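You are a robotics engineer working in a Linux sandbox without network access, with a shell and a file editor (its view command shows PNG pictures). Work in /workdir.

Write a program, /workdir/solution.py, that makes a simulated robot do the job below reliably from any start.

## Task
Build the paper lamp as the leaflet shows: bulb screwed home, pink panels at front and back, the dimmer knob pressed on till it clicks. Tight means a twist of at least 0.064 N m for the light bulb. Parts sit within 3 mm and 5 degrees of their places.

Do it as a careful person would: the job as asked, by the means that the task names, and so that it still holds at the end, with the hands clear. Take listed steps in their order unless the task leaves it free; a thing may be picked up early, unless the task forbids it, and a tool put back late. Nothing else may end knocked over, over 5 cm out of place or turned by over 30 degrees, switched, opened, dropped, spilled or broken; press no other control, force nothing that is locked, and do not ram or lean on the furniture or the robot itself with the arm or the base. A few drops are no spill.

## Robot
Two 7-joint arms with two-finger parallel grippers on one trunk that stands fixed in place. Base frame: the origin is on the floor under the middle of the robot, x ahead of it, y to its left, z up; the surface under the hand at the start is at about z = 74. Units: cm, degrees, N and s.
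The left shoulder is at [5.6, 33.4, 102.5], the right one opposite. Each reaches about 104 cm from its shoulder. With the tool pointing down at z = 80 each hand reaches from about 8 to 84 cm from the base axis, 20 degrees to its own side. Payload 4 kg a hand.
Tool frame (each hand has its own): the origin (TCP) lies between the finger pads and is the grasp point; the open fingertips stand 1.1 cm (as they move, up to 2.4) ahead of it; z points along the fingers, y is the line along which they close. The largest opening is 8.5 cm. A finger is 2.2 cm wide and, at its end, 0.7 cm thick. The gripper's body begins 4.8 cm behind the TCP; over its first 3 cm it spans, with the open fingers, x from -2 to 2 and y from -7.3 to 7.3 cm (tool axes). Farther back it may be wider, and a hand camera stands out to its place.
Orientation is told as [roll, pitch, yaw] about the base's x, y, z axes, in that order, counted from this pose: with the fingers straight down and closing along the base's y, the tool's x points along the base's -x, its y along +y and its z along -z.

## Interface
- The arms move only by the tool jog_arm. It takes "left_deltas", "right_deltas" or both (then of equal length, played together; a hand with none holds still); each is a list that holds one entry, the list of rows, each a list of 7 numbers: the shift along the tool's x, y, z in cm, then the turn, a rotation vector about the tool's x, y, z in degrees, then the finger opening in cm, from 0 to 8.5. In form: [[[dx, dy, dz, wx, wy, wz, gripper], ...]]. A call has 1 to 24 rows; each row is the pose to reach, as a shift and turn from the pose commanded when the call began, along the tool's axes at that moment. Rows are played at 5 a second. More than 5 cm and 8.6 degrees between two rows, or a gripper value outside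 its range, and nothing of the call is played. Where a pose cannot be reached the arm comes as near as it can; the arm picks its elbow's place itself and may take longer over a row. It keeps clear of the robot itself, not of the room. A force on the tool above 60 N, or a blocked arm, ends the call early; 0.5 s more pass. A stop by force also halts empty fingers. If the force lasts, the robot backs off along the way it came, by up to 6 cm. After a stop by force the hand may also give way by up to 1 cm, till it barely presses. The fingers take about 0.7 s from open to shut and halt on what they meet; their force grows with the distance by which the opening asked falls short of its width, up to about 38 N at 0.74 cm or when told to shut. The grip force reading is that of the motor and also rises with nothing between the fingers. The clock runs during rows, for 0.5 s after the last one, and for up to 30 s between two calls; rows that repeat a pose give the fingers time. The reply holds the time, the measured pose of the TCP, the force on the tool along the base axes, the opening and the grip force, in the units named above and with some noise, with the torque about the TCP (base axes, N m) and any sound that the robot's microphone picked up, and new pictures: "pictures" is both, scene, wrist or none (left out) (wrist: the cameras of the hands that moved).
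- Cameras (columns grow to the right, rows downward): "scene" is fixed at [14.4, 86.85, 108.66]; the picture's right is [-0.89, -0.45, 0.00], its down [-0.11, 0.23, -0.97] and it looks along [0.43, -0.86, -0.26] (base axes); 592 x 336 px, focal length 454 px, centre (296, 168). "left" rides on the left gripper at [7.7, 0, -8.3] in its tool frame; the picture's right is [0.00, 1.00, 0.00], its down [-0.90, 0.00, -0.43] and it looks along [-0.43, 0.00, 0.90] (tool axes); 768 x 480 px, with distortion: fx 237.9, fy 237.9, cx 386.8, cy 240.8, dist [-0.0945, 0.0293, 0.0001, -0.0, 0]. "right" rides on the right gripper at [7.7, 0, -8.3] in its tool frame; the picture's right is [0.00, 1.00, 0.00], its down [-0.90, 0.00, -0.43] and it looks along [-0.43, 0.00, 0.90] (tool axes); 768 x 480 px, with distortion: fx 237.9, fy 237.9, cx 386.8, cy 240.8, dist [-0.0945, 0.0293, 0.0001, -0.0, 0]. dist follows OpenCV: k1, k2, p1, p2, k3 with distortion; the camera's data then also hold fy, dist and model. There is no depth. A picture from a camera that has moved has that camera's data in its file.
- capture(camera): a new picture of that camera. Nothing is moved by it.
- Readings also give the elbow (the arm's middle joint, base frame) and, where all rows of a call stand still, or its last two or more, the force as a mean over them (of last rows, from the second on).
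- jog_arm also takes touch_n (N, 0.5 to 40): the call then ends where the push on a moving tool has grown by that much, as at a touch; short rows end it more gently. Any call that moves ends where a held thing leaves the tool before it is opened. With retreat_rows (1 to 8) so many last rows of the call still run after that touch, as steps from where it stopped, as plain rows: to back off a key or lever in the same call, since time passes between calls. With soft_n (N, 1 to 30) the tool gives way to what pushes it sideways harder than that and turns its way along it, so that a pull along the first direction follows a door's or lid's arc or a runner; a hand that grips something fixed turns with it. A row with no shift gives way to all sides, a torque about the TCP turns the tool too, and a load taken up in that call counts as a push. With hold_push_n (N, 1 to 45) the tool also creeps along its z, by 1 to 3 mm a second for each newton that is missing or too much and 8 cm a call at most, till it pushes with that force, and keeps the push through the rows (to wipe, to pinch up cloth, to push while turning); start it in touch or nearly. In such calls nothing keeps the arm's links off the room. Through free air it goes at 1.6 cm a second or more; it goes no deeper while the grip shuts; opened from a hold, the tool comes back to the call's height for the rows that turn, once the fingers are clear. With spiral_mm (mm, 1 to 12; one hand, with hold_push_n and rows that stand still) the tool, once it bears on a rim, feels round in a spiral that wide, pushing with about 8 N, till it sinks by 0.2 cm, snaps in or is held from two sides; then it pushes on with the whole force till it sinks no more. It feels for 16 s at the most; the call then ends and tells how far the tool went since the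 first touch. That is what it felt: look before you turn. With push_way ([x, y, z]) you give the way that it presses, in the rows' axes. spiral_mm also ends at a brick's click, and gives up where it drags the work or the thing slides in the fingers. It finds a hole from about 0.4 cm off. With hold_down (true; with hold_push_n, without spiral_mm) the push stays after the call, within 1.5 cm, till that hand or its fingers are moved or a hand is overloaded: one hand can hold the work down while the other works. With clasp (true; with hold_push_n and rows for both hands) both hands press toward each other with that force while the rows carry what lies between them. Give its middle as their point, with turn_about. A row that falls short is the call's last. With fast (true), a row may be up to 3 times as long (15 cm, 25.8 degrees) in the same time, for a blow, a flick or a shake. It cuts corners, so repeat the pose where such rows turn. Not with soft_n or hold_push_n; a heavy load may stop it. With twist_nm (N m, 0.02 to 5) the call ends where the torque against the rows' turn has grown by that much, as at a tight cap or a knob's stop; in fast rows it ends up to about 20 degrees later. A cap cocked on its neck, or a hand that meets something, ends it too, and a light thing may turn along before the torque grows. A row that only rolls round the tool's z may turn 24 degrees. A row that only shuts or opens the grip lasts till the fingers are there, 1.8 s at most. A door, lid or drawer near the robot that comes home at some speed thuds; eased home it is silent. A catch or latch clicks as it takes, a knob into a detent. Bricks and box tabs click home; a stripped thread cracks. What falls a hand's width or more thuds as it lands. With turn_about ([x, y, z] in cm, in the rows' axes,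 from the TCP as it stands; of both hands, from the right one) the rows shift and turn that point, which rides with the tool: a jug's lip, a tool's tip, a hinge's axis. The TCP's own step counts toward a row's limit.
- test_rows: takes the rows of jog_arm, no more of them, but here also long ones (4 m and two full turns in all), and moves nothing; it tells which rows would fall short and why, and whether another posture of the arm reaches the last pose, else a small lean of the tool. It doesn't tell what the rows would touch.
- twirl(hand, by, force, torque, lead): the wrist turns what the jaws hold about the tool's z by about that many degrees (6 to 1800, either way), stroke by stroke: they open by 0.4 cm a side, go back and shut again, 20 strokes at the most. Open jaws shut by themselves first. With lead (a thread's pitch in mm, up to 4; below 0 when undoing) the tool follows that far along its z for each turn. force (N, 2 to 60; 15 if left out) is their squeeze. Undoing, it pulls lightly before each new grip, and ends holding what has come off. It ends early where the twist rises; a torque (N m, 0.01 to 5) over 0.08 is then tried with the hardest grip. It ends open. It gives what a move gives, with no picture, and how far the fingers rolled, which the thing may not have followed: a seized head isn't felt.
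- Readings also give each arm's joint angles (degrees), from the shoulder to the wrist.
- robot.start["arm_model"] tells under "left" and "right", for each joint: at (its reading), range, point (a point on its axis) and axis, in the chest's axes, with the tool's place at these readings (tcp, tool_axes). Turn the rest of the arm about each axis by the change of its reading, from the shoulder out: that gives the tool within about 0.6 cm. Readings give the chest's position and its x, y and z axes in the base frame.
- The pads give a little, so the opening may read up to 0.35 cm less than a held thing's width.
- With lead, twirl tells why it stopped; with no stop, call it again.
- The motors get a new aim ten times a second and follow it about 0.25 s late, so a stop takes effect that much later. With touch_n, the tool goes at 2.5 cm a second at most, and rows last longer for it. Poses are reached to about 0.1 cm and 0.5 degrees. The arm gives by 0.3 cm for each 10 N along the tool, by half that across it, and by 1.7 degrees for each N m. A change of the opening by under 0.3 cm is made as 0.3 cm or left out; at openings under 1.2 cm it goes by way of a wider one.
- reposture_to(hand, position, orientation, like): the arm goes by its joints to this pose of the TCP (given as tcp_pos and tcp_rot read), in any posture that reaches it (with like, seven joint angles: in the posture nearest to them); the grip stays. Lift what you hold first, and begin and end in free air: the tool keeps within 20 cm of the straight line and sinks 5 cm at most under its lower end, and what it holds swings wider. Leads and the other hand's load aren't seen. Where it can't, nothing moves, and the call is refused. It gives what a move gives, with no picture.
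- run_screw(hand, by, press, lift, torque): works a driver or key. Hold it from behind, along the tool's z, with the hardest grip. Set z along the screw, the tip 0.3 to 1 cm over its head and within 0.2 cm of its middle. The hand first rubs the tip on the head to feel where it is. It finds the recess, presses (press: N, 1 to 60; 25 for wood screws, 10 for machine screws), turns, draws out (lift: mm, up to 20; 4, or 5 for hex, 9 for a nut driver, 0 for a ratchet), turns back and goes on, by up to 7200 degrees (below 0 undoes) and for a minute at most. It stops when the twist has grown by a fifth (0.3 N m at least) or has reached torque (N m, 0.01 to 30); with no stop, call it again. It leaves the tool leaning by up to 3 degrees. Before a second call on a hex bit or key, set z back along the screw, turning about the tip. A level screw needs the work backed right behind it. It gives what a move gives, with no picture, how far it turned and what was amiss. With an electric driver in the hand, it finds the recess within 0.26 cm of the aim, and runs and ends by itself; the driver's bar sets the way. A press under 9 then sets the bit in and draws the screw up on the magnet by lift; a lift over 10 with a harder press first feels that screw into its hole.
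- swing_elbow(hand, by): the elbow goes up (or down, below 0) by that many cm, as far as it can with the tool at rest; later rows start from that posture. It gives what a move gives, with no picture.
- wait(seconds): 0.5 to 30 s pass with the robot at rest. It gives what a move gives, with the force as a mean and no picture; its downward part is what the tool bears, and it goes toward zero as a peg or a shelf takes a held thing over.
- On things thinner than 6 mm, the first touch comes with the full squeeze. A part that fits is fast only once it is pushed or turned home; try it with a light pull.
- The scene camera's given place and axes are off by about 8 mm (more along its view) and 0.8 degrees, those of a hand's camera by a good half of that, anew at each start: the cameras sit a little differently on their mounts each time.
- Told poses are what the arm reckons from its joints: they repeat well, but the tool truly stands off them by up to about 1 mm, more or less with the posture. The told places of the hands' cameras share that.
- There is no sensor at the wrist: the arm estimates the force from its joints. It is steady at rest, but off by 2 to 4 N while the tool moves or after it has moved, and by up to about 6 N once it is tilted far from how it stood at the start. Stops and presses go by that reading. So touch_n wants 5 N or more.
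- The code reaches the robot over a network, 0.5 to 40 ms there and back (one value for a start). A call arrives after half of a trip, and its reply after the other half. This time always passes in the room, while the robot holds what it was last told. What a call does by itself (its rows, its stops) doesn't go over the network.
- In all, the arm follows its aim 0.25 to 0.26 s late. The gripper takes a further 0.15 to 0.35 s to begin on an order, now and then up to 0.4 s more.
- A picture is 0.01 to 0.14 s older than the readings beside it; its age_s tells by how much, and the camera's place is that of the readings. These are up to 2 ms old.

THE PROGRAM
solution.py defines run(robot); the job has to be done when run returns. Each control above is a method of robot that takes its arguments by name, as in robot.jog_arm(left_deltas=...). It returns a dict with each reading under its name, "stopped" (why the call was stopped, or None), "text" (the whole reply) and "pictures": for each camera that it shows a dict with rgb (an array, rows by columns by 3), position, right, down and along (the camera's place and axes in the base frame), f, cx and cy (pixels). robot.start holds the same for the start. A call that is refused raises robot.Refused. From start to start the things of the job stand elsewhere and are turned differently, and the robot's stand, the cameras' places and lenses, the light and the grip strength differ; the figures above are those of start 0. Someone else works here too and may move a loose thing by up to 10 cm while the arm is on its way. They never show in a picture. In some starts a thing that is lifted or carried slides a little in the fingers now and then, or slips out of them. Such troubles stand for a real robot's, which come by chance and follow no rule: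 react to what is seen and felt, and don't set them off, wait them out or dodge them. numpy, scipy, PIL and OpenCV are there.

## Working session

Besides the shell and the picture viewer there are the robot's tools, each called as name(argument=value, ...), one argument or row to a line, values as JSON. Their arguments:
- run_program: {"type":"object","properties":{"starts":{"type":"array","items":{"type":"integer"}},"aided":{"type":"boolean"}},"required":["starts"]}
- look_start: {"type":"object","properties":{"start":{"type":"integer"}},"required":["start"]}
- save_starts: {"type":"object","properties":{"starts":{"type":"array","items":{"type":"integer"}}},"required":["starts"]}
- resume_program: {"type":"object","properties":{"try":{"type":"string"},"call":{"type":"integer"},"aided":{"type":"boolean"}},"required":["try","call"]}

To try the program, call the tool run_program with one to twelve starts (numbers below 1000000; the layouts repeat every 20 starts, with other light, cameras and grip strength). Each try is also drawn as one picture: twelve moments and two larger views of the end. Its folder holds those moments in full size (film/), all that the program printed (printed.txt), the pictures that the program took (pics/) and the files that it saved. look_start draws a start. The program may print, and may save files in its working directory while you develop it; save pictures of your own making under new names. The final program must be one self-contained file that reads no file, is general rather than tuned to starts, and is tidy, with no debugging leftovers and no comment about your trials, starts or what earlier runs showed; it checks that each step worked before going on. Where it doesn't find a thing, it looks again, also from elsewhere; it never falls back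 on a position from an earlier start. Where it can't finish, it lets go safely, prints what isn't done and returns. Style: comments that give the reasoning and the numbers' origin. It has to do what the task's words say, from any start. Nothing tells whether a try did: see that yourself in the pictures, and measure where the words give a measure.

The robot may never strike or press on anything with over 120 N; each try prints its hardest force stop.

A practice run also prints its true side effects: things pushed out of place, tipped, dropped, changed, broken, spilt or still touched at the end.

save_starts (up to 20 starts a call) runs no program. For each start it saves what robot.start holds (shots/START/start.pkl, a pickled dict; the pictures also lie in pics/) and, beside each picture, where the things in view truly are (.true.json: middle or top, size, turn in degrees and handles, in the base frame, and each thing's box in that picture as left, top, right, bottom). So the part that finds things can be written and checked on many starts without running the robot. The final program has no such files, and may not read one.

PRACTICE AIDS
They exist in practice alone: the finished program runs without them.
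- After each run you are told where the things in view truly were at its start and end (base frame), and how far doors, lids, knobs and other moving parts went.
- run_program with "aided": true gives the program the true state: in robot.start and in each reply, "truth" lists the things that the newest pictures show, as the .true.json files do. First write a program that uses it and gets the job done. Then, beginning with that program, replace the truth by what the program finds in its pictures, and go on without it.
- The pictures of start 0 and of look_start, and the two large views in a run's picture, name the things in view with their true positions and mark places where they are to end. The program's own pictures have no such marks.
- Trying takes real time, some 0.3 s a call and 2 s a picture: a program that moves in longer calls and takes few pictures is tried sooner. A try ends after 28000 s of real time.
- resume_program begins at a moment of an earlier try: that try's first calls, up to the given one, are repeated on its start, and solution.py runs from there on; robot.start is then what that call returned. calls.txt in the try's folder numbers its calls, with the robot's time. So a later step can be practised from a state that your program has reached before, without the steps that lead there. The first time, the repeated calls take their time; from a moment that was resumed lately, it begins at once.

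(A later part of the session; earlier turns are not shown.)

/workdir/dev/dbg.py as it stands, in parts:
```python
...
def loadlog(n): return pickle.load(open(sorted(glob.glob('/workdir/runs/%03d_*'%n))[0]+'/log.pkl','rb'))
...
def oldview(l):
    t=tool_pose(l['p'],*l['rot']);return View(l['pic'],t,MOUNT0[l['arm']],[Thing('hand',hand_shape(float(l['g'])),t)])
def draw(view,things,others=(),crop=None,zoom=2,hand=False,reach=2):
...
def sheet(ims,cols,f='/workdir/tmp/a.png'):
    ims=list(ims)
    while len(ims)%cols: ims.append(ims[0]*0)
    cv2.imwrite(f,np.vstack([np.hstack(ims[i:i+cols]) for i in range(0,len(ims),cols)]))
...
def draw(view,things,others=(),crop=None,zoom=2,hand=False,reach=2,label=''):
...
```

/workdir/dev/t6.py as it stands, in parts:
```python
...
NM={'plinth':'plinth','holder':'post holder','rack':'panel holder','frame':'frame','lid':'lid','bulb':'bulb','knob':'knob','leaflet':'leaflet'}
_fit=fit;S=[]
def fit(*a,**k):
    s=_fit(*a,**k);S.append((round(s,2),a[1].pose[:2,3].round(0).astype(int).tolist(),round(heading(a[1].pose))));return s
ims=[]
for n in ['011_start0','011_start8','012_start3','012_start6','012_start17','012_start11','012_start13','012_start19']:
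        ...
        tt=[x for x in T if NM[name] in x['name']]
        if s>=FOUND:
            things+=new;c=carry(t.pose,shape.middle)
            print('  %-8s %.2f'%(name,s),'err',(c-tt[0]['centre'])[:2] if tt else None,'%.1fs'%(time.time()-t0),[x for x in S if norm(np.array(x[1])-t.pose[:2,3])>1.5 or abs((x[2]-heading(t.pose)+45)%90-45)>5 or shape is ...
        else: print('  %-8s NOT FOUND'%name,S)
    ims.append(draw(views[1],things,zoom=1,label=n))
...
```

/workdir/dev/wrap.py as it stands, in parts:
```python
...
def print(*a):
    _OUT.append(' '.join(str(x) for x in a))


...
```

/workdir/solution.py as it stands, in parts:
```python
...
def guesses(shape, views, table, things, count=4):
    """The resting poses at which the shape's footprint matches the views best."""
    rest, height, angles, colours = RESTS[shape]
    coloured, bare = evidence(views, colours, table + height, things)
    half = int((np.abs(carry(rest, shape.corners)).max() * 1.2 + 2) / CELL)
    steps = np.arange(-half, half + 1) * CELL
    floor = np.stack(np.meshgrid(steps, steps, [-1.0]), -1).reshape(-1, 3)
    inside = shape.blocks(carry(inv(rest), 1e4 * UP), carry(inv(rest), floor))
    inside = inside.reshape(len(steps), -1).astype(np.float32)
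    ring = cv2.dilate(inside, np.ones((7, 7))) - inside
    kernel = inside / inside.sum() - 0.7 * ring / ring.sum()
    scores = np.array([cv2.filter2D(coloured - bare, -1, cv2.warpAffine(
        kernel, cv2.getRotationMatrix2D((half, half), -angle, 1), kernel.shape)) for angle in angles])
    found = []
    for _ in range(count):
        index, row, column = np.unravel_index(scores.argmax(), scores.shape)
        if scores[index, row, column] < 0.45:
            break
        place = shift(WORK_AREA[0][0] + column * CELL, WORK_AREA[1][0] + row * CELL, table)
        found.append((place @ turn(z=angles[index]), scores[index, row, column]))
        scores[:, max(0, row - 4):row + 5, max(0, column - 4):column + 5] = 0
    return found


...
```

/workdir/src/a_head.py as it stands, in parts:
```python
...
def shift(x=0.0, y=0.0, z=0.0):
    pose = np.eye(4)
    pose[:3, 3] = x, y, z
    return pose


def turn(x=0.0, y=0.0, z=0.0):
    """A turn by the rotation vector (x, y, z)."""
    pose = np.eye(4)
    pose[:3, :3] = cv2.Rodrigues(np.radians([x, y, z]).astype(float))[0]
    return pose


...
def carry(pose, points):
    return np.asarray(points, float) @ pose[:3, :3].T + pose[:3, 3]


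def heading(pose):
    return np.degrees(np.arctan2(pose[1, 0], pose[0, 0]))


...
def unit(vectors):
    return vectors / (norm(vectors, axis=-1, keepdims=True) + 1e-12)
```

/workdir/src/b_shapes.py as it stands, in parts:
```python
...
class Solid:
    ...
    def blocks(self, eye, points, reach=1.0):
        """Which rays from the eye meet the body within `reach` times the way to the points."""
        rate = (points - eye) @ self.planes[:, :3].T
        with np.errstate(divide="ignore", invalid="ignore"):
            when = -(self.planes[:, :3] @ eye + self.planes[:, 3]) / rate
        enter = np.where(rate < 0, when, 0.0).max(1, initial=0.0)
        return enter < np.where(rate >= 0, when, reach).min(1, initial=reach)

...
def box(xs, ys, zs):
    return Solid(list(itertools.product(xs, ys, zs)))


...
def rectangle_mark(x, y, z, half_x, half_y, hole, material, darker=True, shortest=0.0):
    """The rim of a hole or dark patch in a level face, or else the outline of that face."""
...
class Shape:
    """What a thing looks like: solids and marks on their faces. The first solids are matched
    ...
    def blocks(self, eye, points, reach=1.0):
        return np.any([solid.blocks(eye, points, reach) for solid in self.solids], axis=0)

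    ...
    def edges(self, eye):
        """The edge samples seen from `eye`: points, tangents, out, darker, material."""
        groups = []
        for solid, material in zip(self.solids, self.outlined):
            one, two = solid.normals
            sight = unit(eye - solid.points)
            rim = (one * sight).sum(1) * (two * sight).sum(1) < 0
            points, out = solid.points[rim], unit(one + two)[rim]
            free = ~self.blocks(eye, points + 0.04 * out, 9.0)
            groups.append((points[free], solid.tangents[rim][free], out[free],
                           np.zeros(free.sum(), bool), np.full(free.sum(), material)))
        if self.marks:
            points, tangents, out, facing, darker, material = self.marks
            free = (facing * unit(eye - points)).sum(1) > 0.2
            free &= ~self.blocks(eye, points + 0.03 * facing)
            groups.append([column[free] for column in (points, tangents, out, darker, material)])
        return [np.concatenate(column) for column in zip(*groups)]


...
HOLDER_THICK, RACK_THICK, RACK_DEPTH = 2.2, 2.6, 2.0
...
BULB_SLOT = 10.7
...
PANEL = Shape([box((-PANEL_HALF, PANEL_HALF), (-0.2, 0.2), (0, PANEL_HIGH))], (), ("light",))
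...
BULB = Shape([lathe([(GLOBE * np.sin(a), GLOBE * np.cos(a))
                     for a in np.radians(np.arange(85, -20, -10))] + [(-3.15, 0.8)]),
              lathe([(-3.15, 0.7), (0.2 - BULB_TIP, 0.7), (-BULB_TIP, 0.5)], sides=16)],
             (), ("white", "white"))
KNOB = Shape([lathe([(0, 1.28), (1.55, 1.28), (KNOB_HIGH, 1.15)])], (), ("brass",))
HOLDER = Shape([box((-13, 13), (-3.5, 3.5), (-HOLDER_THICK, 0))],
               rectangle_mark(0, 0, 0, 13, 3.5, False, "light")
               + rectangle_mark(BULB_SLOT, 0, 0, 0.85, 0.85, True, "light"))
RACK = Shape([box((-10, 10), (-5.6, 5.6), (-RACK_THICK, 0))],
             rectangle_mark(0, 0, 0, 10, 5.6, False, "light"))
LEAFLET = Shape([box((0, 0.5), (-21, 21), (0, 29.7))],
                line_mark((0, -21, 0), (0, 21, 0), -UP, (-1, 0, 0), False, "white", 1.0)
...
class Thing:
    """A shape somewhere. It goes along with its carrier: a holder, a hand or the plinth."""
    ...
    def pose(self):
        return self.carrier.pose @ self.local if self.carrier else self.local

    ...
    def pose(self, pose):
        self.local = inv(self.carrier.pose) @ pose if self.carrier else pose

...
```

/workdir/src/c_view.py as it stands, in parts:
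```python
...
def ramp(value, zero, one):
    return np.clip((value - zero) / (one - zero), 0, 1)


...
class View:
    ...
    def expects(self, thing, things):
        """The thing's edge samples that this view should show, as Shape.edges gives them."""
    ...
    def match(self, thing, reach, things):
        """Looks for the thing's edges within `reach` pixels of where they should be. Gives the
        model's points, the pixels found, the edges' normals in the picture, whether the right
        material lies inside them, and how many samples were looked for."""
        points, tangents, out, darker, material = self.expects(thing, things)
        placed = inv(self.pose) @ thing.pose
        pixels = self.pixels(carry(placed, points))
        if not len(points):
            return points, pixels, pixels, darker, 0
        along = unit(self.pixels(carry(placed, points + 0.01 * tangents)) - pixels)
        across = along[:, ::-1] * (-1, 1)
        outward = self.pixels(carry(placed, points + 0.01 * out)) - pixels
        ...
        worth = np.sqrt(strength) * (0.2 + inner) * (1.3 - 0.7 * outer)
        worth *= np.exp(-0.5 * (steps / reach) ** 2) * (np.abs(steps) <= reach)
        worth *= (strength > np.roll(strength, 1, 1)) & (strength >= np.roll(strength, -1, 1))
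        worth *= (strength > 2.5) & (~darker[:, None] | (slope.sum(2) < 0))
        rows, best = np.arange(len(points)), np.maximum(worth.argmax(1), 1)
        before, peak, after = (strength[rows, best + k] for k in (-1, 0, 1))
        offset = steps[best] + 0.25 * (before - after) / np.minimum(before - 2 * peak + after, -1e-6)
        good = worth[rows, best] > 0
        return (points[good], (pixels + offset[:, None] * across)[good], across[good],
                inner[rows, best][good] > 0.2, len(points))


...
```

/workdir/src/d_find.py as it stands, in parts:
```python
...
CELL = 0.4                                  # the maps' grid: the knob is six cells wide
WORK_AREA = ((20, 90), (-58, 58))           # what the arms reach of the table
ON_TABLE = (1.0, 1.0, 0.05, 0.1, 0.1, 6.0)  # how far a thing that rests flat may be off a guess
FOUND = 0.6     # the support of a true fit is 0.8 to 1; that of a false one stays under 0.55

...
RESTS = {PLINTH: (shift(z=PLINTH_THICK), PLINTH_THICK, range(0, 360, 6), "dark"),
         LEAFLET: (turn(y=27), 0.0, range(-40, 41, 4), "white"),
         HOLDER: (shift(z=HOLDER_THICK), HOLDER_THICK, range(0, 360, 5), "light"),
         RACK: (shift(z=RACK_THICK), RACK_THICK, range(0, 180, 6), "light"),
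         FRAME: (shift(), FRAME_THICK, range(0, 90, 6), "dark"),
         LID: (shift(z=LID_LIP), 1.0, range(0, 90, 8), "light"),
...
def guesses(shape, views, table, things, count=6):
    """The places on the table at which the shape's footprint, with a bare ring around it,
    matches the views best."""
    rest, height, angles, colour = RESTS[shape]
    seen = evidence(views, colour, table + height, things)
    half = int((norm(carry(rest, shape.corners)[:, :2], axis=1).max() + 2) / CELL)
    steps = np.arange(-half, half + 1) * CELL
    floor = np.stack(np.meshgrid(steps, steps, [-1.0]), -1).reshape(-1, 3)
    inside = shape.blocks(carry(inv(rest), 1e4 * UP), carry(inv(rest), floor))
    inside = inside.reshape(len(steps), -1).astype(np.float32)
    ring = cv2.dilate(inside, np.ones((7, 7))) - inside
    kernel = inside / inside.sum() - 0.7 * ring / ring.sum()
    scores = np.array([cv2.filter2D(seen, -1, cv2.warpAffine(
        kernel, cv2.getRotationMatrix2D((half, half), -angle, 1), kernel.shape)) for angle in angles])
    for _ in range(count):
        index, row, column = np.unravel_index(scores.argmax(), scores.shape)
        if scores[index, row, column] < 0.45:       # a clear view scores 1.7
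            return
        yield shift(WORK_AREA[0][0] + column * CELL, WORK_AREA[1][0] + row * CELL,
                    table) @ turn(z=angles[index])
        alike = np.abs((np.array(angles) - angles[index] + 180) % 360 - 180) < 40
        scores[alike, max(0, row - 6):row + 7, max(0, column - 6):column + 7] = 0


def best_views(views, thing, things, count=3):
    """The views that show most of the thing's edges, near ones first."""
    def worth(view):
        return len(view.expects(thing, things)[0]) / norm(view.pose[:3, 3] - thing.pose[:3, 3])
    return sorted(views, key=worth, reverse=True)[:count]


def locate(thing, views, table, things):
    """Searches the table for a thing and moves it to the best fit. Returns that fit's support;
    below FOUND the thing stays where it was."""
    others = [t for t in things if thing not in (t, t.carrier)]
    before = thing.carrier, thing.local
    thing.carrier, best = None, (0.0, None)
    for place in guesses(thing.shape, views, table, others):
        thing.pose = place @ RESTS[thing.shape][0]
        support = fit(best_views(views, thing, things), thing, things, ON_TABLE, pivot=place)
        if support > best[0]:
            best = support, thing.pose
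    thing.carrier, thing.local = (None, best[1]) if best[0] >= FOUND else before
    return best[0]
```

View /workdir/tmp/a.png

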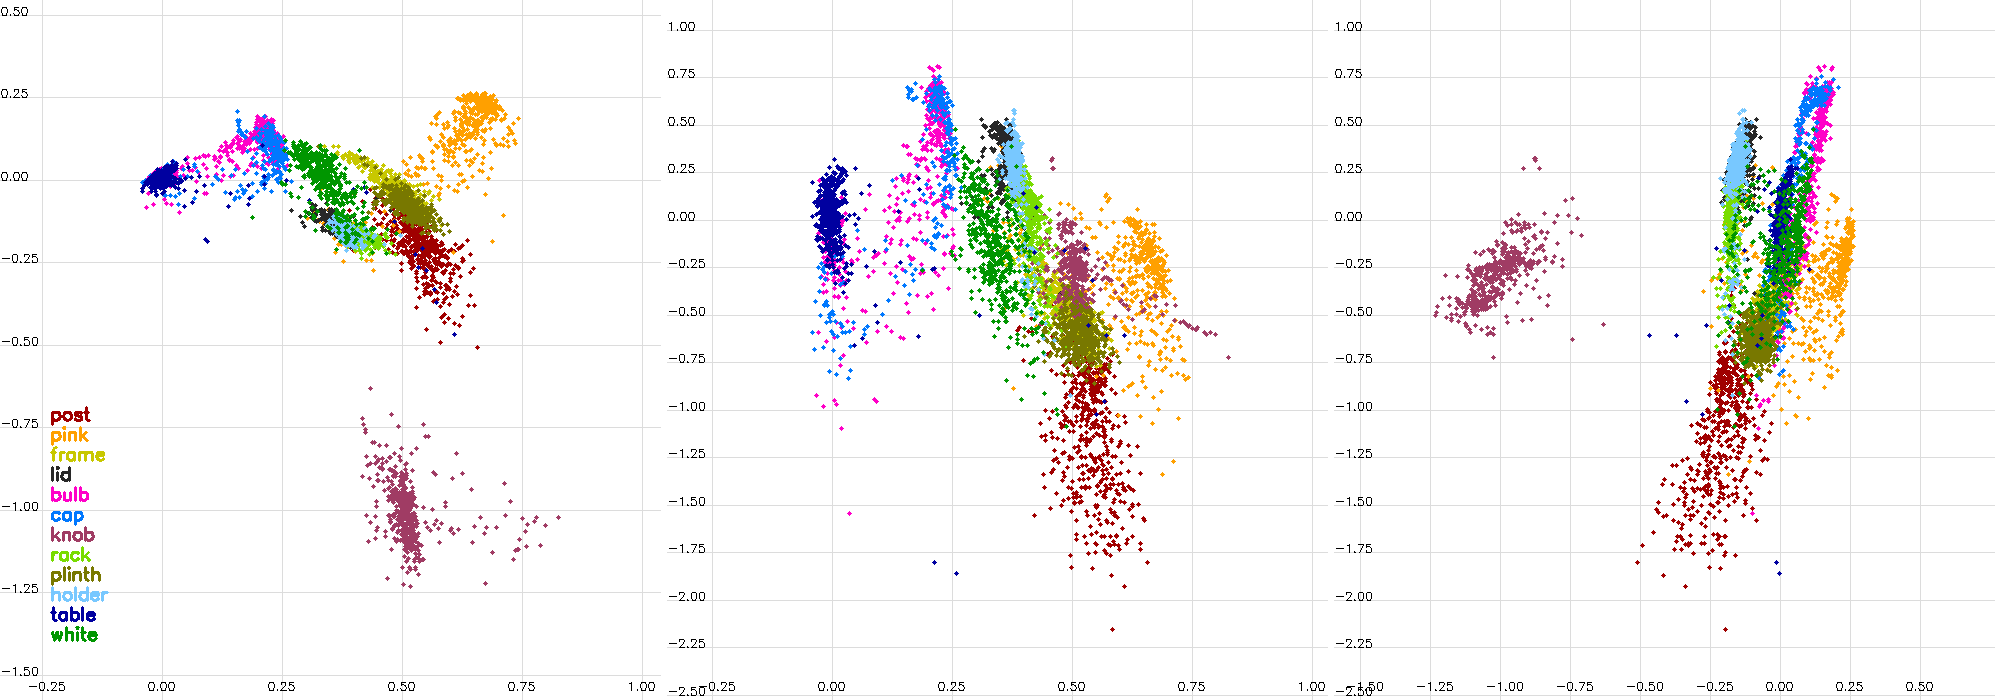

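```bash
cd /workdir; python3 - <<'EOF'
s=open('src/c_view.py').read()
s=s.replace('''        return (points[good], (pixels + offset[:, None] * across)[good], across[good],
                inner[rows, best][good] > 0.2, len(points))''','''        # Grain makes faint edges everywhere; they help a fit along but prove nothing.
        telling = (inner[rows, best] > 0.2) & ((peak > 7) | (outer[rows, best] < 0.2))
        return (points[good], (pixels + offset[:, None] * across)[good], across[good],
                telling[good], len(points))''')
s=s.replace('''edges' normals in the picture, whether the right
        material lies inside them, and how many samples were looked for."""''','''edges' normals in the picture, which of them are
        clear edges of the right material, and how many samples were looked for."""''')
open('src/c_view.py','w').write(s)
s=open('src/d_find.py').read()
s=s.replace('''        yield shift(WORK_AREA[0][0] + column * CELL, WORK_AREA[1][0] + row * CELL,
                    table) @ turn(z=angles[index])
''','''        place = shift(WORK_AREA[0][0] + column * CELL, WORK_AREA[1][0] + row * CELL, table)
        yield place @ turn(z=angles[index]), scores[index, row, column]
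''')
s=s.replace('''    for place in guesses(thing.shape, views, table, others):
        thing.pose = place @ RESTS[thing.shape][0]
        support = fit(best_views(views, thing, things), thing, things, ON_TABLE, pivot=place)
        if support > best[0]:
''','''    for place, score in guesses(thing.shape, views, table, others):
        thing.pose, supports = place @ RESTS[thing.shape][0], []
        # One view at a time, the best last: the two arms can disagree by a pixel or two.
        for view in best_views(views, thing, things)[::-1]:
            supports.append(fit([view], thing, things, ON_TABLE,
                                pivot=thing.pose @ inv(RESTS[thing.shape][0])))
        support = np.mean(sorted(supports)[-2:])
        DBG.append((round(float(score),2), np.round(supports,2).tolist(), thing.pose[:2,3].round().astype(int).tolist(), round(heading(thing.pose))))
        if support > best[0]:
''')
open('src/d_find.py','w').write(s)
s=open('dev/t6.py').read()
s=s.replace("_fit=fit;S=[]\n","S=DBG=[]\n").replace('''def fit(*a,**k):
    s=_fit(*a,**k);S.append((round(s,2),a[1].pose[:2,3].round(0).astype(int).tolist(),round(heading(a[1].pose))));return s
''','')
i=s.index("'%.1fs'%(time.time()-t0),");j=s.index("\n",i)
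s=s[:i]+"str(sorted(S,key=lambda x:-np.mean(sorted(x[1])[-2:]))[:3]).replace(' ',''))"+s[j:]
s=s.replace("print('  %-8s NOT FOUND'%name,S)","print('  %-8s NOT FOUND'%name,str(S).replace(' ',''))")
open('dev/t6.py','w').write(s)
EOF
python3 dev/t6.py "[0,1,11,13,4,8]" | cut -c1-170
```

```text
011_start0
  plinth   0.99 err [-0.  0.] [(1.55,[0.99,0.99,0.98],[58,-5],0),(1.0,[0.7,0.71,0.7],[58,-5],90),(1.55,[0.52,0.51,0.51],[54,-5],180)]
  leaflet  0.89 err None [(1.03,[0.71,0.9,0.87],[81,0],-5),(0.87,[0.73,0.9,0.85],[81,0],-5),(0.88,[0.5,0.68,0.65],[81,2],-5)]
  holder   0.90 err [ 0.03 -0.01] [(1.08,[0.85,0.9,0.89],[70,20],-92),(1.08,[0.65,0.71,0.65],[70,20],88),(0.89,[0.35,0.19,0.11],[69,17],-82)]
  rack     0.76 err None [(1.16,[0.67,0.74,0.79],[63,-37],82),(0.8,[0.74,0.54,0.7],[71,17],89),(0.89,[0.36,0.67,0.73],[87,45],93)]
  frame    0.98 err [ 0.04 -0.05] [(1.4,[0.98,0.98,0.85],[44,16],23),(0.64,[0.13,0.15,0.09],[44,16],92),(0.47,[0.0,0.0,0.25],[26,3],1)]
  lid      1.00 err [-0.14 -0.03] [(1.5,[1.0,1.0,1.0],[45,38],77),(1.28,[0.98,1.0,1.0],[45,38],-13),(0.87,[0.15,0.32,0.34],[87,40],100)]
  bulb     0.84 err [-0.2  -0.06] [(1.38,[0.86,0.82,0.77],[58,12],45),(1.08,[0.67,0.28,0.44],[58,12],-129),(0.95,[0.47,0.54,0.53],[58,12],22)]
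  knob     0.99 err [-0.03  0.01] [(1.56,[0.97,1.0,0.92],[61,-22],1),(0.46,[0.0,0.0,0.0],[59,12],0)]
011_start8
  plinth   1.00 err [ 0.01 -0.02] [(1.6,[0.99,1.0,0.98],[48,0],0),(1.6,[0.52,0.52,0.49],[44,0],-180),(1.06,[0.11,0.33,0.34],[46,0],0)]
  leaflet  0.90 err None [(1.08,[0.75,0.9,0.9],[70,8],5),(0.85,[0.72,0.68,0.61],[70,6],5),(0.75,[0.68,0.66,0.61],[71,1],5)]
  holder   0.92 err [-0.    0.02] [(1.29,[0.91,0.93,0.87],[58,23],-78),(1.29,[0.75,0.78,0.67],[58,23],102),(1.01,[0.34,0.11,0.15],[57,27],102)]
  rack     0.86 err None [(0.95,[0.43,0.74,0.98],[58,-29],98),(1.23,[0.73,0.06,0.74],[57,-29],98),(0.92,[0.28,0.66,0.73],[82,45],4)]
  frame    1.00 err [ 0.01 -0.05] [(1.3,[1.0,1.0,0.88],[31,24],66),(0.49,[0.06,0.21,0.15],[86,47],3),(0.67,[0.13,0.18,0.11],[32,23],-11)]
  lid      0.99 err [-0.12 -0.07] [(1.48,[0.0,0.98,1.0],[32,41],33),(0.67,[0.51,0.31,0.38],[77,56],93),(0.68,[0.43,0.35,0.34],[77,56],-4)]
  bulb     0.90 err [-0.11  0.06] [(1.4,[0.87,0.93,0.83],[46,18],87),(1.01,[0.0,0.73,0.54],[85,-11],175),(0.93,[0.51,0.49,0.48],[46,18],66)]
  knob     0.95 err [ 0.05 -0.03] [(1.51,[0.95,0.95,0.95],[39,-18],-1),(0.5,[0.0,0.0,0.0],[47,18],0)]
012_start3
  plinth   0.99 err [-0.01 -0.03] [(1.56,[0.93,0.99,0.98],[53,-10],0),(1.56,[0.5,0.46,0.5],[49,-10],180),(1.07,[0.29,0.34,0.32],[46,-10],180)]
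  leaflet  0.84 err None [(1.05,[0.92,0.69,0.77],[76,0],-5),(0.83,[0.48,0.69,0.77],[76,0],-5),(0.84,[0.69,0.53,0.58],[76,-2],-5)]
  holder   0.88 err [ 0.07 -0.04] [(1.03,[0.87,0.89,0.87],[67,16],-88),(1.03,[0.68,0.75,0.67],[67,16],92),(1.06,[0.23,0.35,0.2],[90,34],-177)]
  rack     0.89 err [24.89 73.99] [(0.97,[0.13,0.9,0.87],[87,36],3),(0.97,[0.29,0.9,0.79],[82,40],93),(1.29,[0.76,0.74,0.71],[62,-38],66)]
  frame    0.97 err [ 0.1  -0.05] [(1.39,[0.97,0.96,0.92],[40,11],5),(1.03,[0.42,0.96,0.92],[40,11],95),(0.55,[0.0,0.0,0.34],[21,3],0)]
  lid      1.00 err [ 0.06 -0.01] [(1.5,[0.98,1.0,1.0],[54,29],27),(1.03,[0.94,1.0,1.0],[54,29],117),(0.84,[0.36,0.38,0.36],[82,47],3)]
  bulb     0.82 err [ 9.79 10.34] [(0.9,[0.8,0.56,0.85],[78,14],-83),(0.95,[0.0,0.7,0.58],[89,-20],7),(0.89,[0.6,0.5,0.54],[75,-19],-85)]
  knob     1.00 err [-0.06  0.06] [(1.37,[0.94,1.0,1.0],[39,-27],0)]
012_start6
  plinth   0.99 err [0.   0.02] [(1.54,[1.0,0.97,0.98],[48,-15],0),(1.01,[0.71,0.71,0.7],[48,-15],180),(1.54,[0.53,0.49,0.47],[44,-15],180)]
  leaflet  0.87 err [-2.41 -0.17] [(0.95,[0.85,0.88,0.85],[68,-15],1),(0.86,[0.65,0.68,0.69],[68,-12],1),(0.86,[0.68,0.63,0.69],[68,-18],1)]
  holder   0.92 err [ 0.09 -0.02] [(1.23,[0.94,0.9,0.89],[59,11],-84),(1.23,[0.7,0.65,0.61],[59,11],97),(0.99,[0.23,0.71,0.27],[59,11],-89)]
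  rack     0.80 err [-0.52  0.08] [(1.11,[0.75,0.86,0.29],[53,-38],86),(0.87,[0.69,0.64,0.43],[77,43],93),(0.92,[0.58,0.55,0.55],[78,34],93)]
  frame    1.00 err [ 0.04 -0.06] [(1.4,[1.0,0.97,1.0],[38,3],12),(0.82,[0.14,0.97,1.0],[38,3],102)]
  lid      1.00 err [ 0.01 -0.04] [(1.55,[0.92,1.0,1.0],[46,28],7),(1.39,[0.93,1.0,1.0],[46,28],97),(0.73,[0.37,0.31,0.49],[45,28],7)]
  bulb     0.81 err [-0.04  0.12] [(1.4,[0.86,0.77,0.69],[61,-9],-45),(1.01,[0.55,0.64,0.73],[61,-9],-46),(0.95,[0.53,0.56,0.55],[61,-9],-25)]
  knob     NOT FOUND [(1.46,[0.0,0.0,0.74],[32,-30],1),(0.47,[0.0,0.0,0.0],[62,-9],1)]
012_start17
  plinth   0.99 err [-0.01  0.14] [(1.65,[0.92,1.0,0.98],[53,-10],1),(1.12,[0.75,0.71,0.71],[53,-10],-180),(1.65,[0.52,0.46,0.5],[49,-10],-179)]
  leaflet  0.84 err None [(0.95,[0.7,0.71,0.97],[74,-17],-4),(0.89,[0.65,0.52,0.97],[74,-17],-4),(0.67,[0.72,0.66,0.6],[75,-9],-4)]
  holder   0.89 err [0.01 0.11] [(1.39,[0.88,0.87,0.89],[57,20],-85),(1.39,[0.68,0.7,0.66],[57,20],95),(1.15,[0.45,0.22,0.16],[57,18],-85)]
  rack     0.89 err [-0.18 -0.04] [(1.16,[0.81,0.77,0.97],[61,-33],98),(0.88,[0.49,0.52,0.71],[61,-36],98),(0.91,[0.52,0.43,0.52],[61,-32],97)]
  frame    0.99 err [0.11 0.01] [(1.36,[0.98,0.99,0.93],[38,10],78),(0.98,[0.12,0.18,0.23],[38,10],-5),(0.57,[0.0,0.0,0.34],[21,2],1)]
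  lid      0.99 err [0.07 0.11] [(1.54,[0.99,0.9,0.99],[70,18],40),(1.0,[0.3,0.27,1.0],[70,18],41),(0.7,[0.45,0.24,0.36],[82,50],-2)]
  bulb     0.94 err [-0.12  0.21] [(1.15,[0.92,0.87,0.95],[52,2],173),(0.87,[0.5,0.45,0.59],[52,2],-168),(0.87,[0.39,0.45,0.39],[52,2],70)]
  knob     0.96 err [-0.14 -0.  ] [(1.31,[0.0,1.0,0.93],[35,-27],0),(0.49,[0.0,0.0,0.0],[52,2],0)]
012_start11
  plinth   0.98 err [ 0. -0.] [(1.6,[0.99,0.93,0.96],[58,-10],0),(1.6,[0.52,0.46,0.48],[54,-10],180),(1.06,[0.29,0.28,0.33],[57,-10],180)]
  leaflet  0.78 err [-2.3   0.07] [(0.96,[0.73,0.82,0.73],[81,-15],2),(0.89,[0.69,0.58,0.52],[80,-12],1),(0.89,[0.58,0.66,0.58],[81,-19],2)]
  holder   0.87 err [ 0.1  -0.01] [(1.02,[0.87,0.83,0.87],[70,21],-80),(1.02,[0.67,0.62,0.62],[70,21],100),(0.93,[0.23,0.16,0.21],[85,43],-88)]
  rack     0.89 err [25.8  65.72] [(1.0,[0.22,0.86,0.92],[92,36],3),(0.93,[0.21,0.86,0.92],[92,36],-177),(1.15,[0.96,0.8,0.69],[65,-30],97)]
  frame    0.92 err [0.03 0.01] [(1.43,[0.88,0.97,0.86],[49,10],10),(0.89,[0.23,0.96,0.82],[49,10],100),(0.5,[0.17,0.15,0.14],[66,-30],8)]
  lid      1.00 err [ 0.02 -0.03] [(1.49,[0.98,1.0,1.0],[45,25],84),(1.48,[0.98,1.0,1.0],[45,25],-6),(0.93,[0.27,0.32,0.19],[63,-25],6)]
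  bulb     0.71 err [-0.01  0.01] [(1.38,[0.72,0.68,0.71],[71,3],-23),(1.01,[0.56,0.63,0.72],[71,3],-23),(0.97,[0.62,0.4,0.69],[71,3],-164)]
  knob     0.99 err [-0.04 -0.05] [(1.36,[0.85,1.0,0.97],[44,-21],0)]
012_start13
  plinth   0.99 err [0.05 0.01] [(1.52,[0.96,0.99,0.99],[53,-5],0),(1.52,[0.49,0.52,0.52],[49,-5],-180),(1.03,[0.28,0.34,0.34],[51,-5],0)]
  leaflet  0.94 err [-2.44 -0.25] [(0.95,[0.91,0.89,0.97],[75,-11],1),(0.84,[0.73,0.66,0.98],[75,-11],1),(0.88,[0.61,0.66,0.61],[76,-7],1)]
  holder   0.91 err [-0.02 -0.01] [(1.11,[0.89,0.92,0.87],[64,21],-88),(1.11,[0.69,0.73,0.61],[64,21],92),(0.93,[0.18,0.25,0.17],[61,-37],-63)]
  rack     0.99 err [-0.16 -0.1 ] [(1.14,[0.92,0.98,1.0],[61,-33],117),(0.84,[0.83,0.39,0.23],[87,39],-174),(0.96,[0.39,0.27,0.79],[87,40],3)]
  frame    0.99 err [0.02 0.13] [(1.43,[0.98,0.99,0.95],[46,21],26),(0.54,[0.0,0.0,0.34],[21,3],0),(0.58,[0.13,0.17,0.09],[46,21],95)]
  lid      1.00 err [-0.04 -0.05] [(1.39,[0.97,1.0,1.0],[49,38],96),(1.51,[0.97,0.99,1.0],[49,38],6),(0.73,[0.58,0.99,1.0],[49,38],6)]
  bulb     0.77 err [0.02 0.01] [(1.33,[0.75,0.79,0.68],[53,7],-54),(1.06,[0.46,0.46,0.61],[53,7],-74),(0.94,[0.39,0.42,0.4],[52,7],76)]
  knob     0.97 err [-0.05 -0.11] [(1.46,[0.94,1.0,0.95],[39,-19],-1),(0.46,[0.0,0.0,0.0],[53,7],0)]
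012_start19
  plinth   0.99 err [0. 0.] [(1.53,[0.99,0.98,0.99],[48,-5],0),(1.01,[0.71,0.71,0.71],[48,-5],180),(1.0,[0.71,0.71,0.71],[48,-5],90)]
  leaflet  0.84 err [-2.48  0.24] [(0.86,[0.76,0.61,0.92],[70,-10],-6),(1.0,[0.7,0.76,0.89],[70,-10],-6),(0.68,[0.73,0.66,0.66],[71,-2],-5)]
  holder   0.90 err [ 0.1  -0.06] [(1.35,[0.92,0.87,0.89],[52,25],-65),(1.35,[0.68,0.7,0.61],[52,25],115),(1.04,[0.38,0.14,0.35],[50,28],-65)]
  rack     0.94 err [-0.91  0.23] [(1.4,[0.9,0.98,0.72],[55,-27],80),(0.96,[0.39,0.88,0.75],[82,42],3),(0.95,[0.52,0.73,0.76],[78,46],93)]
  frame    0.94 err [0.07 0.01] [(1.31,[1.0,0.87,0.88],[33,14],21),(0.63,[0.11,0.12,0.12],[33,14],88)]
  lid      1.00 err [0.04 0.01] [(1.43,[0.0,1.0,1.0],[33,37],29),(0.96,[0.0,0.21,1.0],[33,37],119),(0.69,[0.4,0.4,0.24],[76,58],-14)]
  bulb     0.82 err [ 0.27 -0.03] [(1.43,[0.77,0.8,0.85],[62,0],-90),(0.97,[0.75,0.77,0.84],[62,0],-90),(1.0,[0.5,0.67,0.79],[62,0],-88)]
  knob     0.94 err [ 0.12 -0.19] [(1.41,[0.96,0.82,0.92],[38,-23],0),(0.48,[0.0,0.0,0.0],[62,1],0)]
```

```bash
cd /workdir; cat > dev/t8.py <<'EOF'
exec(open('/workdir/dev/dbg.py').read())
log=loadlog(3);ims=[]
for i in (28,29,30):
    v=oldview(log[i]);t=Thing('b',BULB,shift(58.0,12.5,75.75)@turn(z=45)@turn(y=78))
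    s=fit([v],t,[],(1,1,.3,.1,3,6),pivot=shift(*t.pose[:3,3])@turn(z=45));print(s,t.pose[:3,3],t.pose[:3,2])
    ims.append(draw(v,[t],crop=(640,560),zoom=4))
log=loadlog(6)
for i in (5,6,7):
    v=oldview(log[i]);t=Thing('b',BULB,v.tool@shift(z=.7)@turn(y=102))
    s=fit([v],t,[],(.3,.1,.3,4,4,4));print(s,(inv(v.tool)@t.pose)[:3,3],(inv(v.tool)@t.pose)[:3,2])
    ims.append(draw(v,[t],crop=(640,560),zoom=4,hand=True))
sheet(ims,3)
EOF
python3 dev/t8.py
```

```text
0.7671232876712328 [58.   12.43 75.73] [0.67 0.66 0.34]
0.8472222222222222 [58.02 12.42 75.7 ] [0.66 0.67 0.34]
0.8405797101449275 [58.07 12.48 75.68] [0.76 0.64 0.11]
0.4807692307692308 [-0.16  0.03  0.79] [ 0.98 -0.08 -0.19]
0.7169811320754716 [-0.16  0.03  0.78] [ 0.98 -0.07 -0.19]
0.6415094339622641 [-0.18  0.03  0.8 ] [ 0.98 -0.05 -0.19]
```

View /workdir/tmp/a.png

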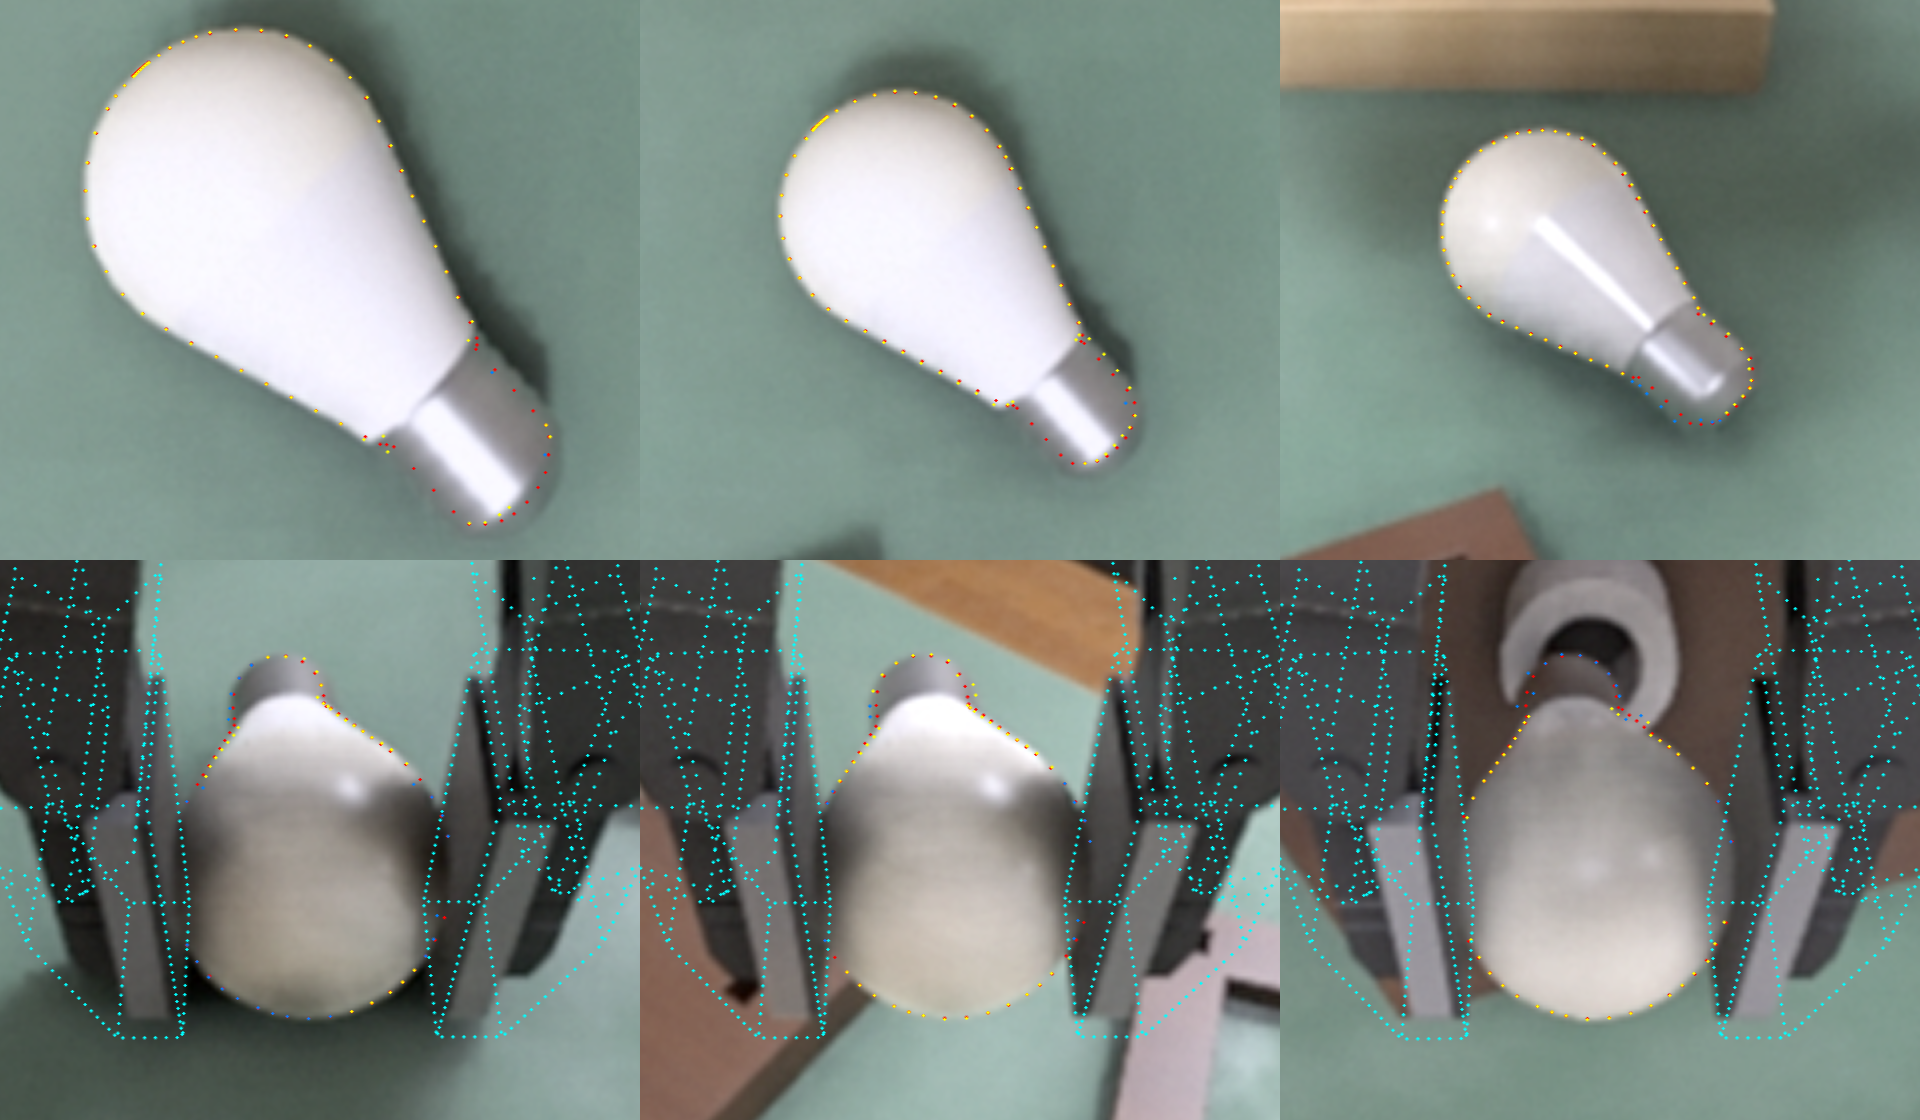

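```bash
cd /workdir; python3 - <<'EOF'
s=open('src/b_shapes.py').read()
s=s.replace('(), ("white", "white"))','(), ("white",))     # the chrome cap mirrors its background')
s=s.replace("free = ~self.blocks(eye, points + 0.04 * out, 9.0)","free = ~self.blocks(eye, points + 0.04 * out)")
s=s.replace('''               rectangle_mark(0, 0, 0, 13, 3.5, False, "light")
               + rectangle_mark(BULB_SLOT, 0, 0, 0.85, 0.85, True, "light"))''','''               rectangle_mark(BULB_SLOT, 0, 0, 0.85, 0.85, True, "light"), ("light",))''')
s=s.replace('''(-RACK_THICK, 0))],
             rectangle_mark(0, 0, 0, 10, 5.6, False, "light"))''','''(-RACK_THICK, 0))], (), ("light",))''')
s=s.replace("LEAFLET = Shape([box((0, 0.5),","LEAFLET = Shape([box((0, 7),")
open('src/b_shapes.py','w').write(s)
s=open('src/d_find.py').read()
i=s.index('def best_views')
s=s[:i]+'''def best_views(views, thing, things):
    """The two views that show most of the thing's edges, and from near; the better one last."""
    def worth(view):
        return len(view.expects(thing, things)[0]) / norm(view.pose[:3, 3] - thing.pose[:3, 3])
    return sorted(views, key=worth)[-2:]


def pinkness(panel, views, things):
    """The share of pink in what the views show of a panel's paper."""
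    paper = carry(panel.pose, list(itertools.product((-3, -1, 1, 3), (0,), np.arange(3, 12.6))))
    others = [thing for thing in things if thing is not panel]
    pink = count = 0
    for view in views:
        if abs(unit(view.pose[:3, 3] - paper[0]) @ panel.pose[:3, 1]) > 0.2:    # not edge on
            share, seen = view.share("pink", paper, others)
            pink, count = pink + share * seen, count + seen
    return pink / max(count, 5)


def locate(thing, views, table, things):
    """Searches the table for a thing and moves it to the best fit. Tells whether that is good
    enough; if not, the thing stays where it was."""
    others = [t for t in things if thing not in (t, t.carrier)]
    panels = [t for t in things if t.carrier is thing and thing.shape is RACK]
    rest, before = RESTS[thing.shape][0], (thing.carrier, thing.local)
    thing.carrier, best = None, (0.0, None)
    for place, score in guesses(thing.shape, views, table, others):
        thing.pose = place @ rest
        # One view at a time, since the two arms can disagree by a pixel or two.
        for view in best_views(views, thing, things):
            support = fit([view], thing, things, ON_TABLE, pivot=thing.pose @ inv(rest))
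            merit = support * min(score / 1.2, 1)
            if panels:      # the kit's box has the rack's colour, but nothing pink in it
                merit *= ramp(max(pinkness(panel, views, things) for panel in panels), 0, 0.3)
            DBG.append((round(float(merit),2), round(float(score),2), thing.pose[:2,3].round().astype(int).tolist(), round(heading(thing.pose))))
            best = max(best, (merit, thing.pose), key=lambda entry: entry[0])
    thing.carrier, thing.local = (None, best[1]) if best[0] >= FOUND else before
    return best[0] >= FOUND


'''
s=s.replace("WORK_AREA = ((20, 90), (-58, 58))","WORK_AREA = ((20, 86), (-58, 58))")
s=s.replace('''    scores = np.array([cv2.filter2D(seen, -1, cv2.warpAffine(
        kernel, cv2.getRotationMatrix2D((half, half), -angle, 1), kernel.shape)) for angle in angles])
''','''    kernels = (cv2.warpAffine(kernel, cv2.getRotationMatrix2D((half, half), -angle, 1), kernel.shape)
               for angle in angles)
    scores = np.array([cv2.filter2D(seen, -1, turned, borderType=cv2.BORDER_REPLICATE)
                       for turned in kernels])
''')
s=s.replace("FOUND = 0.6 ","FOUND = 0.55")
open('src/d_find.py','w').write(s)
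s=open('dev/t6.py').read()
s=s.replace("if s>=FOUND:","if s:").replace("key=lambda x:-np.mean(sorted(x[1])[-2:]))[:3]","reverse=True)[:5]").replace("'  %-8s %.2f'%(name,s)","'  %-8s'%name")
s=s.replace("    ims.append(draw(","    print('  pink',np.array([pinkness(p,views,things) for p in things if p.shape is PANEL]))\n    ims.append(draw(")
open('dev/t6.py','w').write(s)
EOF
python3 dev/t6.py "[0,1,11,13,4,8]" | grep -v "plinth\|frame\|lid\|knob  " | cut -c1-170
```

```text
011_start0
  leaflet  err None [(0.75,1.03,[81,0],-5),(0.74,1.03,[81,0],-5),(0.63,0.89,[81,0],-5),(0.5,0.89,[81,-1],-5),(0.45,0.89,[81,5],-5)]
  holder   err [-0.24  0.2 ] [(0.83,1.08,[69,20],-91),(0.8,1.08,[70,20],-92),(0.64,1.08,[69,20],89),(0.61,1.08,[70,20],88),(0.22,0.89,[69,17],-92)]
  rack     err None [(0.95,1.16,[64,-37],82),(0.94,1.16,[64,-37],82),(0.43,0.77,[64,-39],82),(0.4,0.77,[64,-39],82),(0.37,0.86,[64,-34],82)]
  bulb     err [ 0.17 -0.13] [(1.0,1.38,[58,12],44),(0.94,1.38,[58,12],44),(0.54,0.95,[58,12],25),(0.47,0.94,[58,12],75),(0.44,0.95,[58,12],13)]
  pink [0.   0.62 0.   0.85]
011_start8
  leaflet  err None [(0.85,1.13,[70,8],5),(0.84,1.13,[70,8],5),(0.49,0.86,[70,5],5),(0.48,0.87,[70,10],5),(0.44,0.86,[70,6],5)]
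  holder   err [0.01 0.09] [(0.92,1.29,[58,23],-78),(0.87,1.29,[58,23],-78),(0.79,1.29,[58,23],102),(0.66,1.29,[58,23],102),(0.26,1.06,[59,20],102)]
  rack     err None [(0.99,1.23,[58,-29],98),(0.97,1.23,[58,-29],98),(0.54,0.93,[58,-27],97),(0.51,0.95,[59,-31],97),(0.47,0.95,[59,-32],98)]
  bulb     err [0.07 0.02] [(0.95,1.4,[46,18],87),(0.94,1.4,[46,18],87),(0.74,0.89,[69,25],-79),(0.71,0.93,[46,18],83),(0.64,0.9,[69,27],86)]
  pink [0.   0.91 0.   0.89]
012_start3
  leaflet  err None [(0.69,1.07,[76,0],-5),(0.62,1.07,[76,0],-5),(0.41,0.84,[76,-2],-5),(0.41,0.74,[75,-4],-5),(0.37,0.84,[76,-2],-5)]
  holder   err [ 0.09 -0.04] [(0.75,1.03,[68,16],-87),(0.75,1.03,[67,16],-88),(0.67,1.03,[68,16],92),(0.6,1.03,[68,16],92),(0.17,0.94,[81,44],92)]
  rack     err [-0.01 -0.14] [(1.0,1.29,[62,-39],66),(0.99,1.29,[62,-38],66),(0.46,0.85,[61,-41],66),(0.4,0.93,[63,-36],66),(0.36,0.85,[61,-41],66)]
  bulb     err [9.1 1.1] [(0.62,0.86,[77,5],-82),(0.55,0.87,[78,20],72),(0.55,0.87,[78,19],73),(0.5,0.86,[77,5],-83),(0.44,0.9,[75,-19],-84)]
  pink [0.   0.41 0.   0.71]
012_start6
  leaflet  err [0.65 0.41] [(0.71,0.96,[68,-14],1),(0.7,0.96,[68,-15],1),(0.5,0.88,[68,-12],1),(0.48,0.87,[68,-19],1),(0.46,0.88,[68,-11],1)]
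  holder   err [0.22 0.01] [(0.92,1.23,[60,11],-84),(0.88,1.23,[59,11],-84),(0.65,1.23,[59,11],96),(0.63,1.23,[59,11],97),(0.32,0.99,[60,8],97)]
  rack     err [-0.05  0.06] [(0.93,1.11,[54,-38],86),(0.92,1.11,[54,-38],86),(0.56,0.83,[53,-42],86),(0.4,0.83,[53,-42],86),(0.0,0.97,[84,30],3)]
  bulb     err [0.11 0.05] [(1.0,1.4,[61,-10],-49),(0.92,1.4,[61,-9],-46),(0.79,1.11,[85,6],-13),(0.72,1.11,[82,6],-13),(0.64,1.01,[61,-9],-63)]
  pink [0.   0.81 0.   0.85]
012_start17
  leaflet  err None [(0.79,0.98,[74,-17],-4),(0.58,0.98,[75,-17],-4),(0.57,0.92,[74,-18],-4),(0.49,0.73,[74,-17],-4),(0.48,0.87,[74,-16],-4)]
  holder   err [0.03 0.11] [(0.88,1.39,[57,20],-85),(0.85,1.39,[57,20],-85),(0.72,1.39,[57,21],95),(0.68,1.39,[57,20],95),(0.27,1.15,[58,17],95)]
  rack     err [-0.06  0.09] [(0.94,1.16,[61,-33],98),(0.88,1.16,[61,-33],98),(0.44,0.88,[62,-36],98),(0.39,0.91,[61,-32],98),(0.38,0.88,[62,-37],98)]
  bulb     err [-0.13  0.22] [(0.96,1.15,[52,2],173),(0.88,1.15,[52,2],173),(0.72,0.87,[52,2],174),(0.66,0.87,[52,2],177),(0.36,0.87,[52,2],49)]
  pink [0.   0.73 0.   0.87]
012_start11
  leaflet  err [ 0.55 -0.2 ] [(0.64,0.93,[81,-16],1),(0.56,0.99,[81,-15],1),(0.54,0.93,[81,-15],1),(0.5,0.99,[81,-14],1),(0.44,0.83,[81,-20],1)]
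  holder   err [ 0.13 -0.  ] [(0.73,1.02,[70,21],-80),(0.7,1.02,[70,21],-80),(0.55,1.02,[70,21],100),(0.55,1.02,[70,21],100),(0.14,0.96,[85,43],94)]
  rack     err [ 0.01 -0.11] [(0.92,1.15,[66,-30],97),(0.92,1.15,[66,-30],97),(0.4,0.85,[66,-32],97),(0.32,0.85,[66,-33],97),(0.0,0.82,[89,40],93)]
  bulb     err [0.01 0.05] [(0.98,1.38,[71,3],-26),(0.83,1.01,[71,3],-25),(0.66,1.38,[71,3],-25),(0.56,1.1,[71,3],173),(0.55,1.01,[71,3],-12)]
  pink [0.   0.7  0.   0.95]
012_start13
  leaflet  err [ 0.49 -0.2 ] [(0.73,0.94,[75,-11],1),(0.71,0.97,[75,-11],1),(0.71,0.97,[75,-11],1),(0.71,0.87,[75,-11],1),(0.62,0.94,[76,-10],1)]
  holder   err [0.01 0.07] [(0.84,1.11,[64,21],-88),(0.82,1.11,[64,21],-88),(0.69,1.11,[64,21],92),(0.6,1.11,[64,21],92),(0.19,0.91,[79,47],86)]
  rack     err [ 0.01 -0.12] [(0.95,1.14,[62,-33],117),(0.94,1.14,[61,-33],117),(0.39,0.84,[61,-32],117),(0.35,1.03,[65,-39],117),(0.34,1.03,[64,-39],117)]
  bulb     err [ 0.15 -0.17] [(0.92,1.33,[53,7],-57),(0.81,1.33,[53,7],-56),(0.75,1.06,[53,7],-62),(0.72,1.06,[53,7],-56),(0.38,1.09,[52,8],124)]
  pink [0.   0.77 0.   0.92]
012_start19
  leaflet  err [ 0.38 -0.05] [(0.75,1.01,[70,-10],-6),(0.68,0.88,[70,-10],-6),(0.62,1.01,[70,-10],-5),(0.5,0.86,[70,-13],-6),(0.45,0.88,[70,-10],-6)]
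  holder   err [ 0.1  -0.06] [(0.86,1.35,[52,25],-65),(0.84,1.35,[52,25],-65),(0.69,1.35,[52,25],115),(0.62,1.35,[52,25],115),(0.34,1.04,[50,28],-65)]
  rack     err [0.   0.07] [(0.99,1.4,[56,-28],80),(0.97,1.4,[56,-28],80),(0.64,1.03,[57,-25],80),(0.61,1.0,[56,-30],80),(0.51,1.0,[56,-30],80)]
  bulb     err [ 0.28 -0.03] [(0.94,1.43,[62,0],-90),(0.87,1.43,[62,0],-92),(0.76,1.0,[62,0],-89),(0.68,0.97,[62,0],-98),(0.63,1.0,[62,0],-79)]
  pink [0.   0.54 0.   0.61]
```

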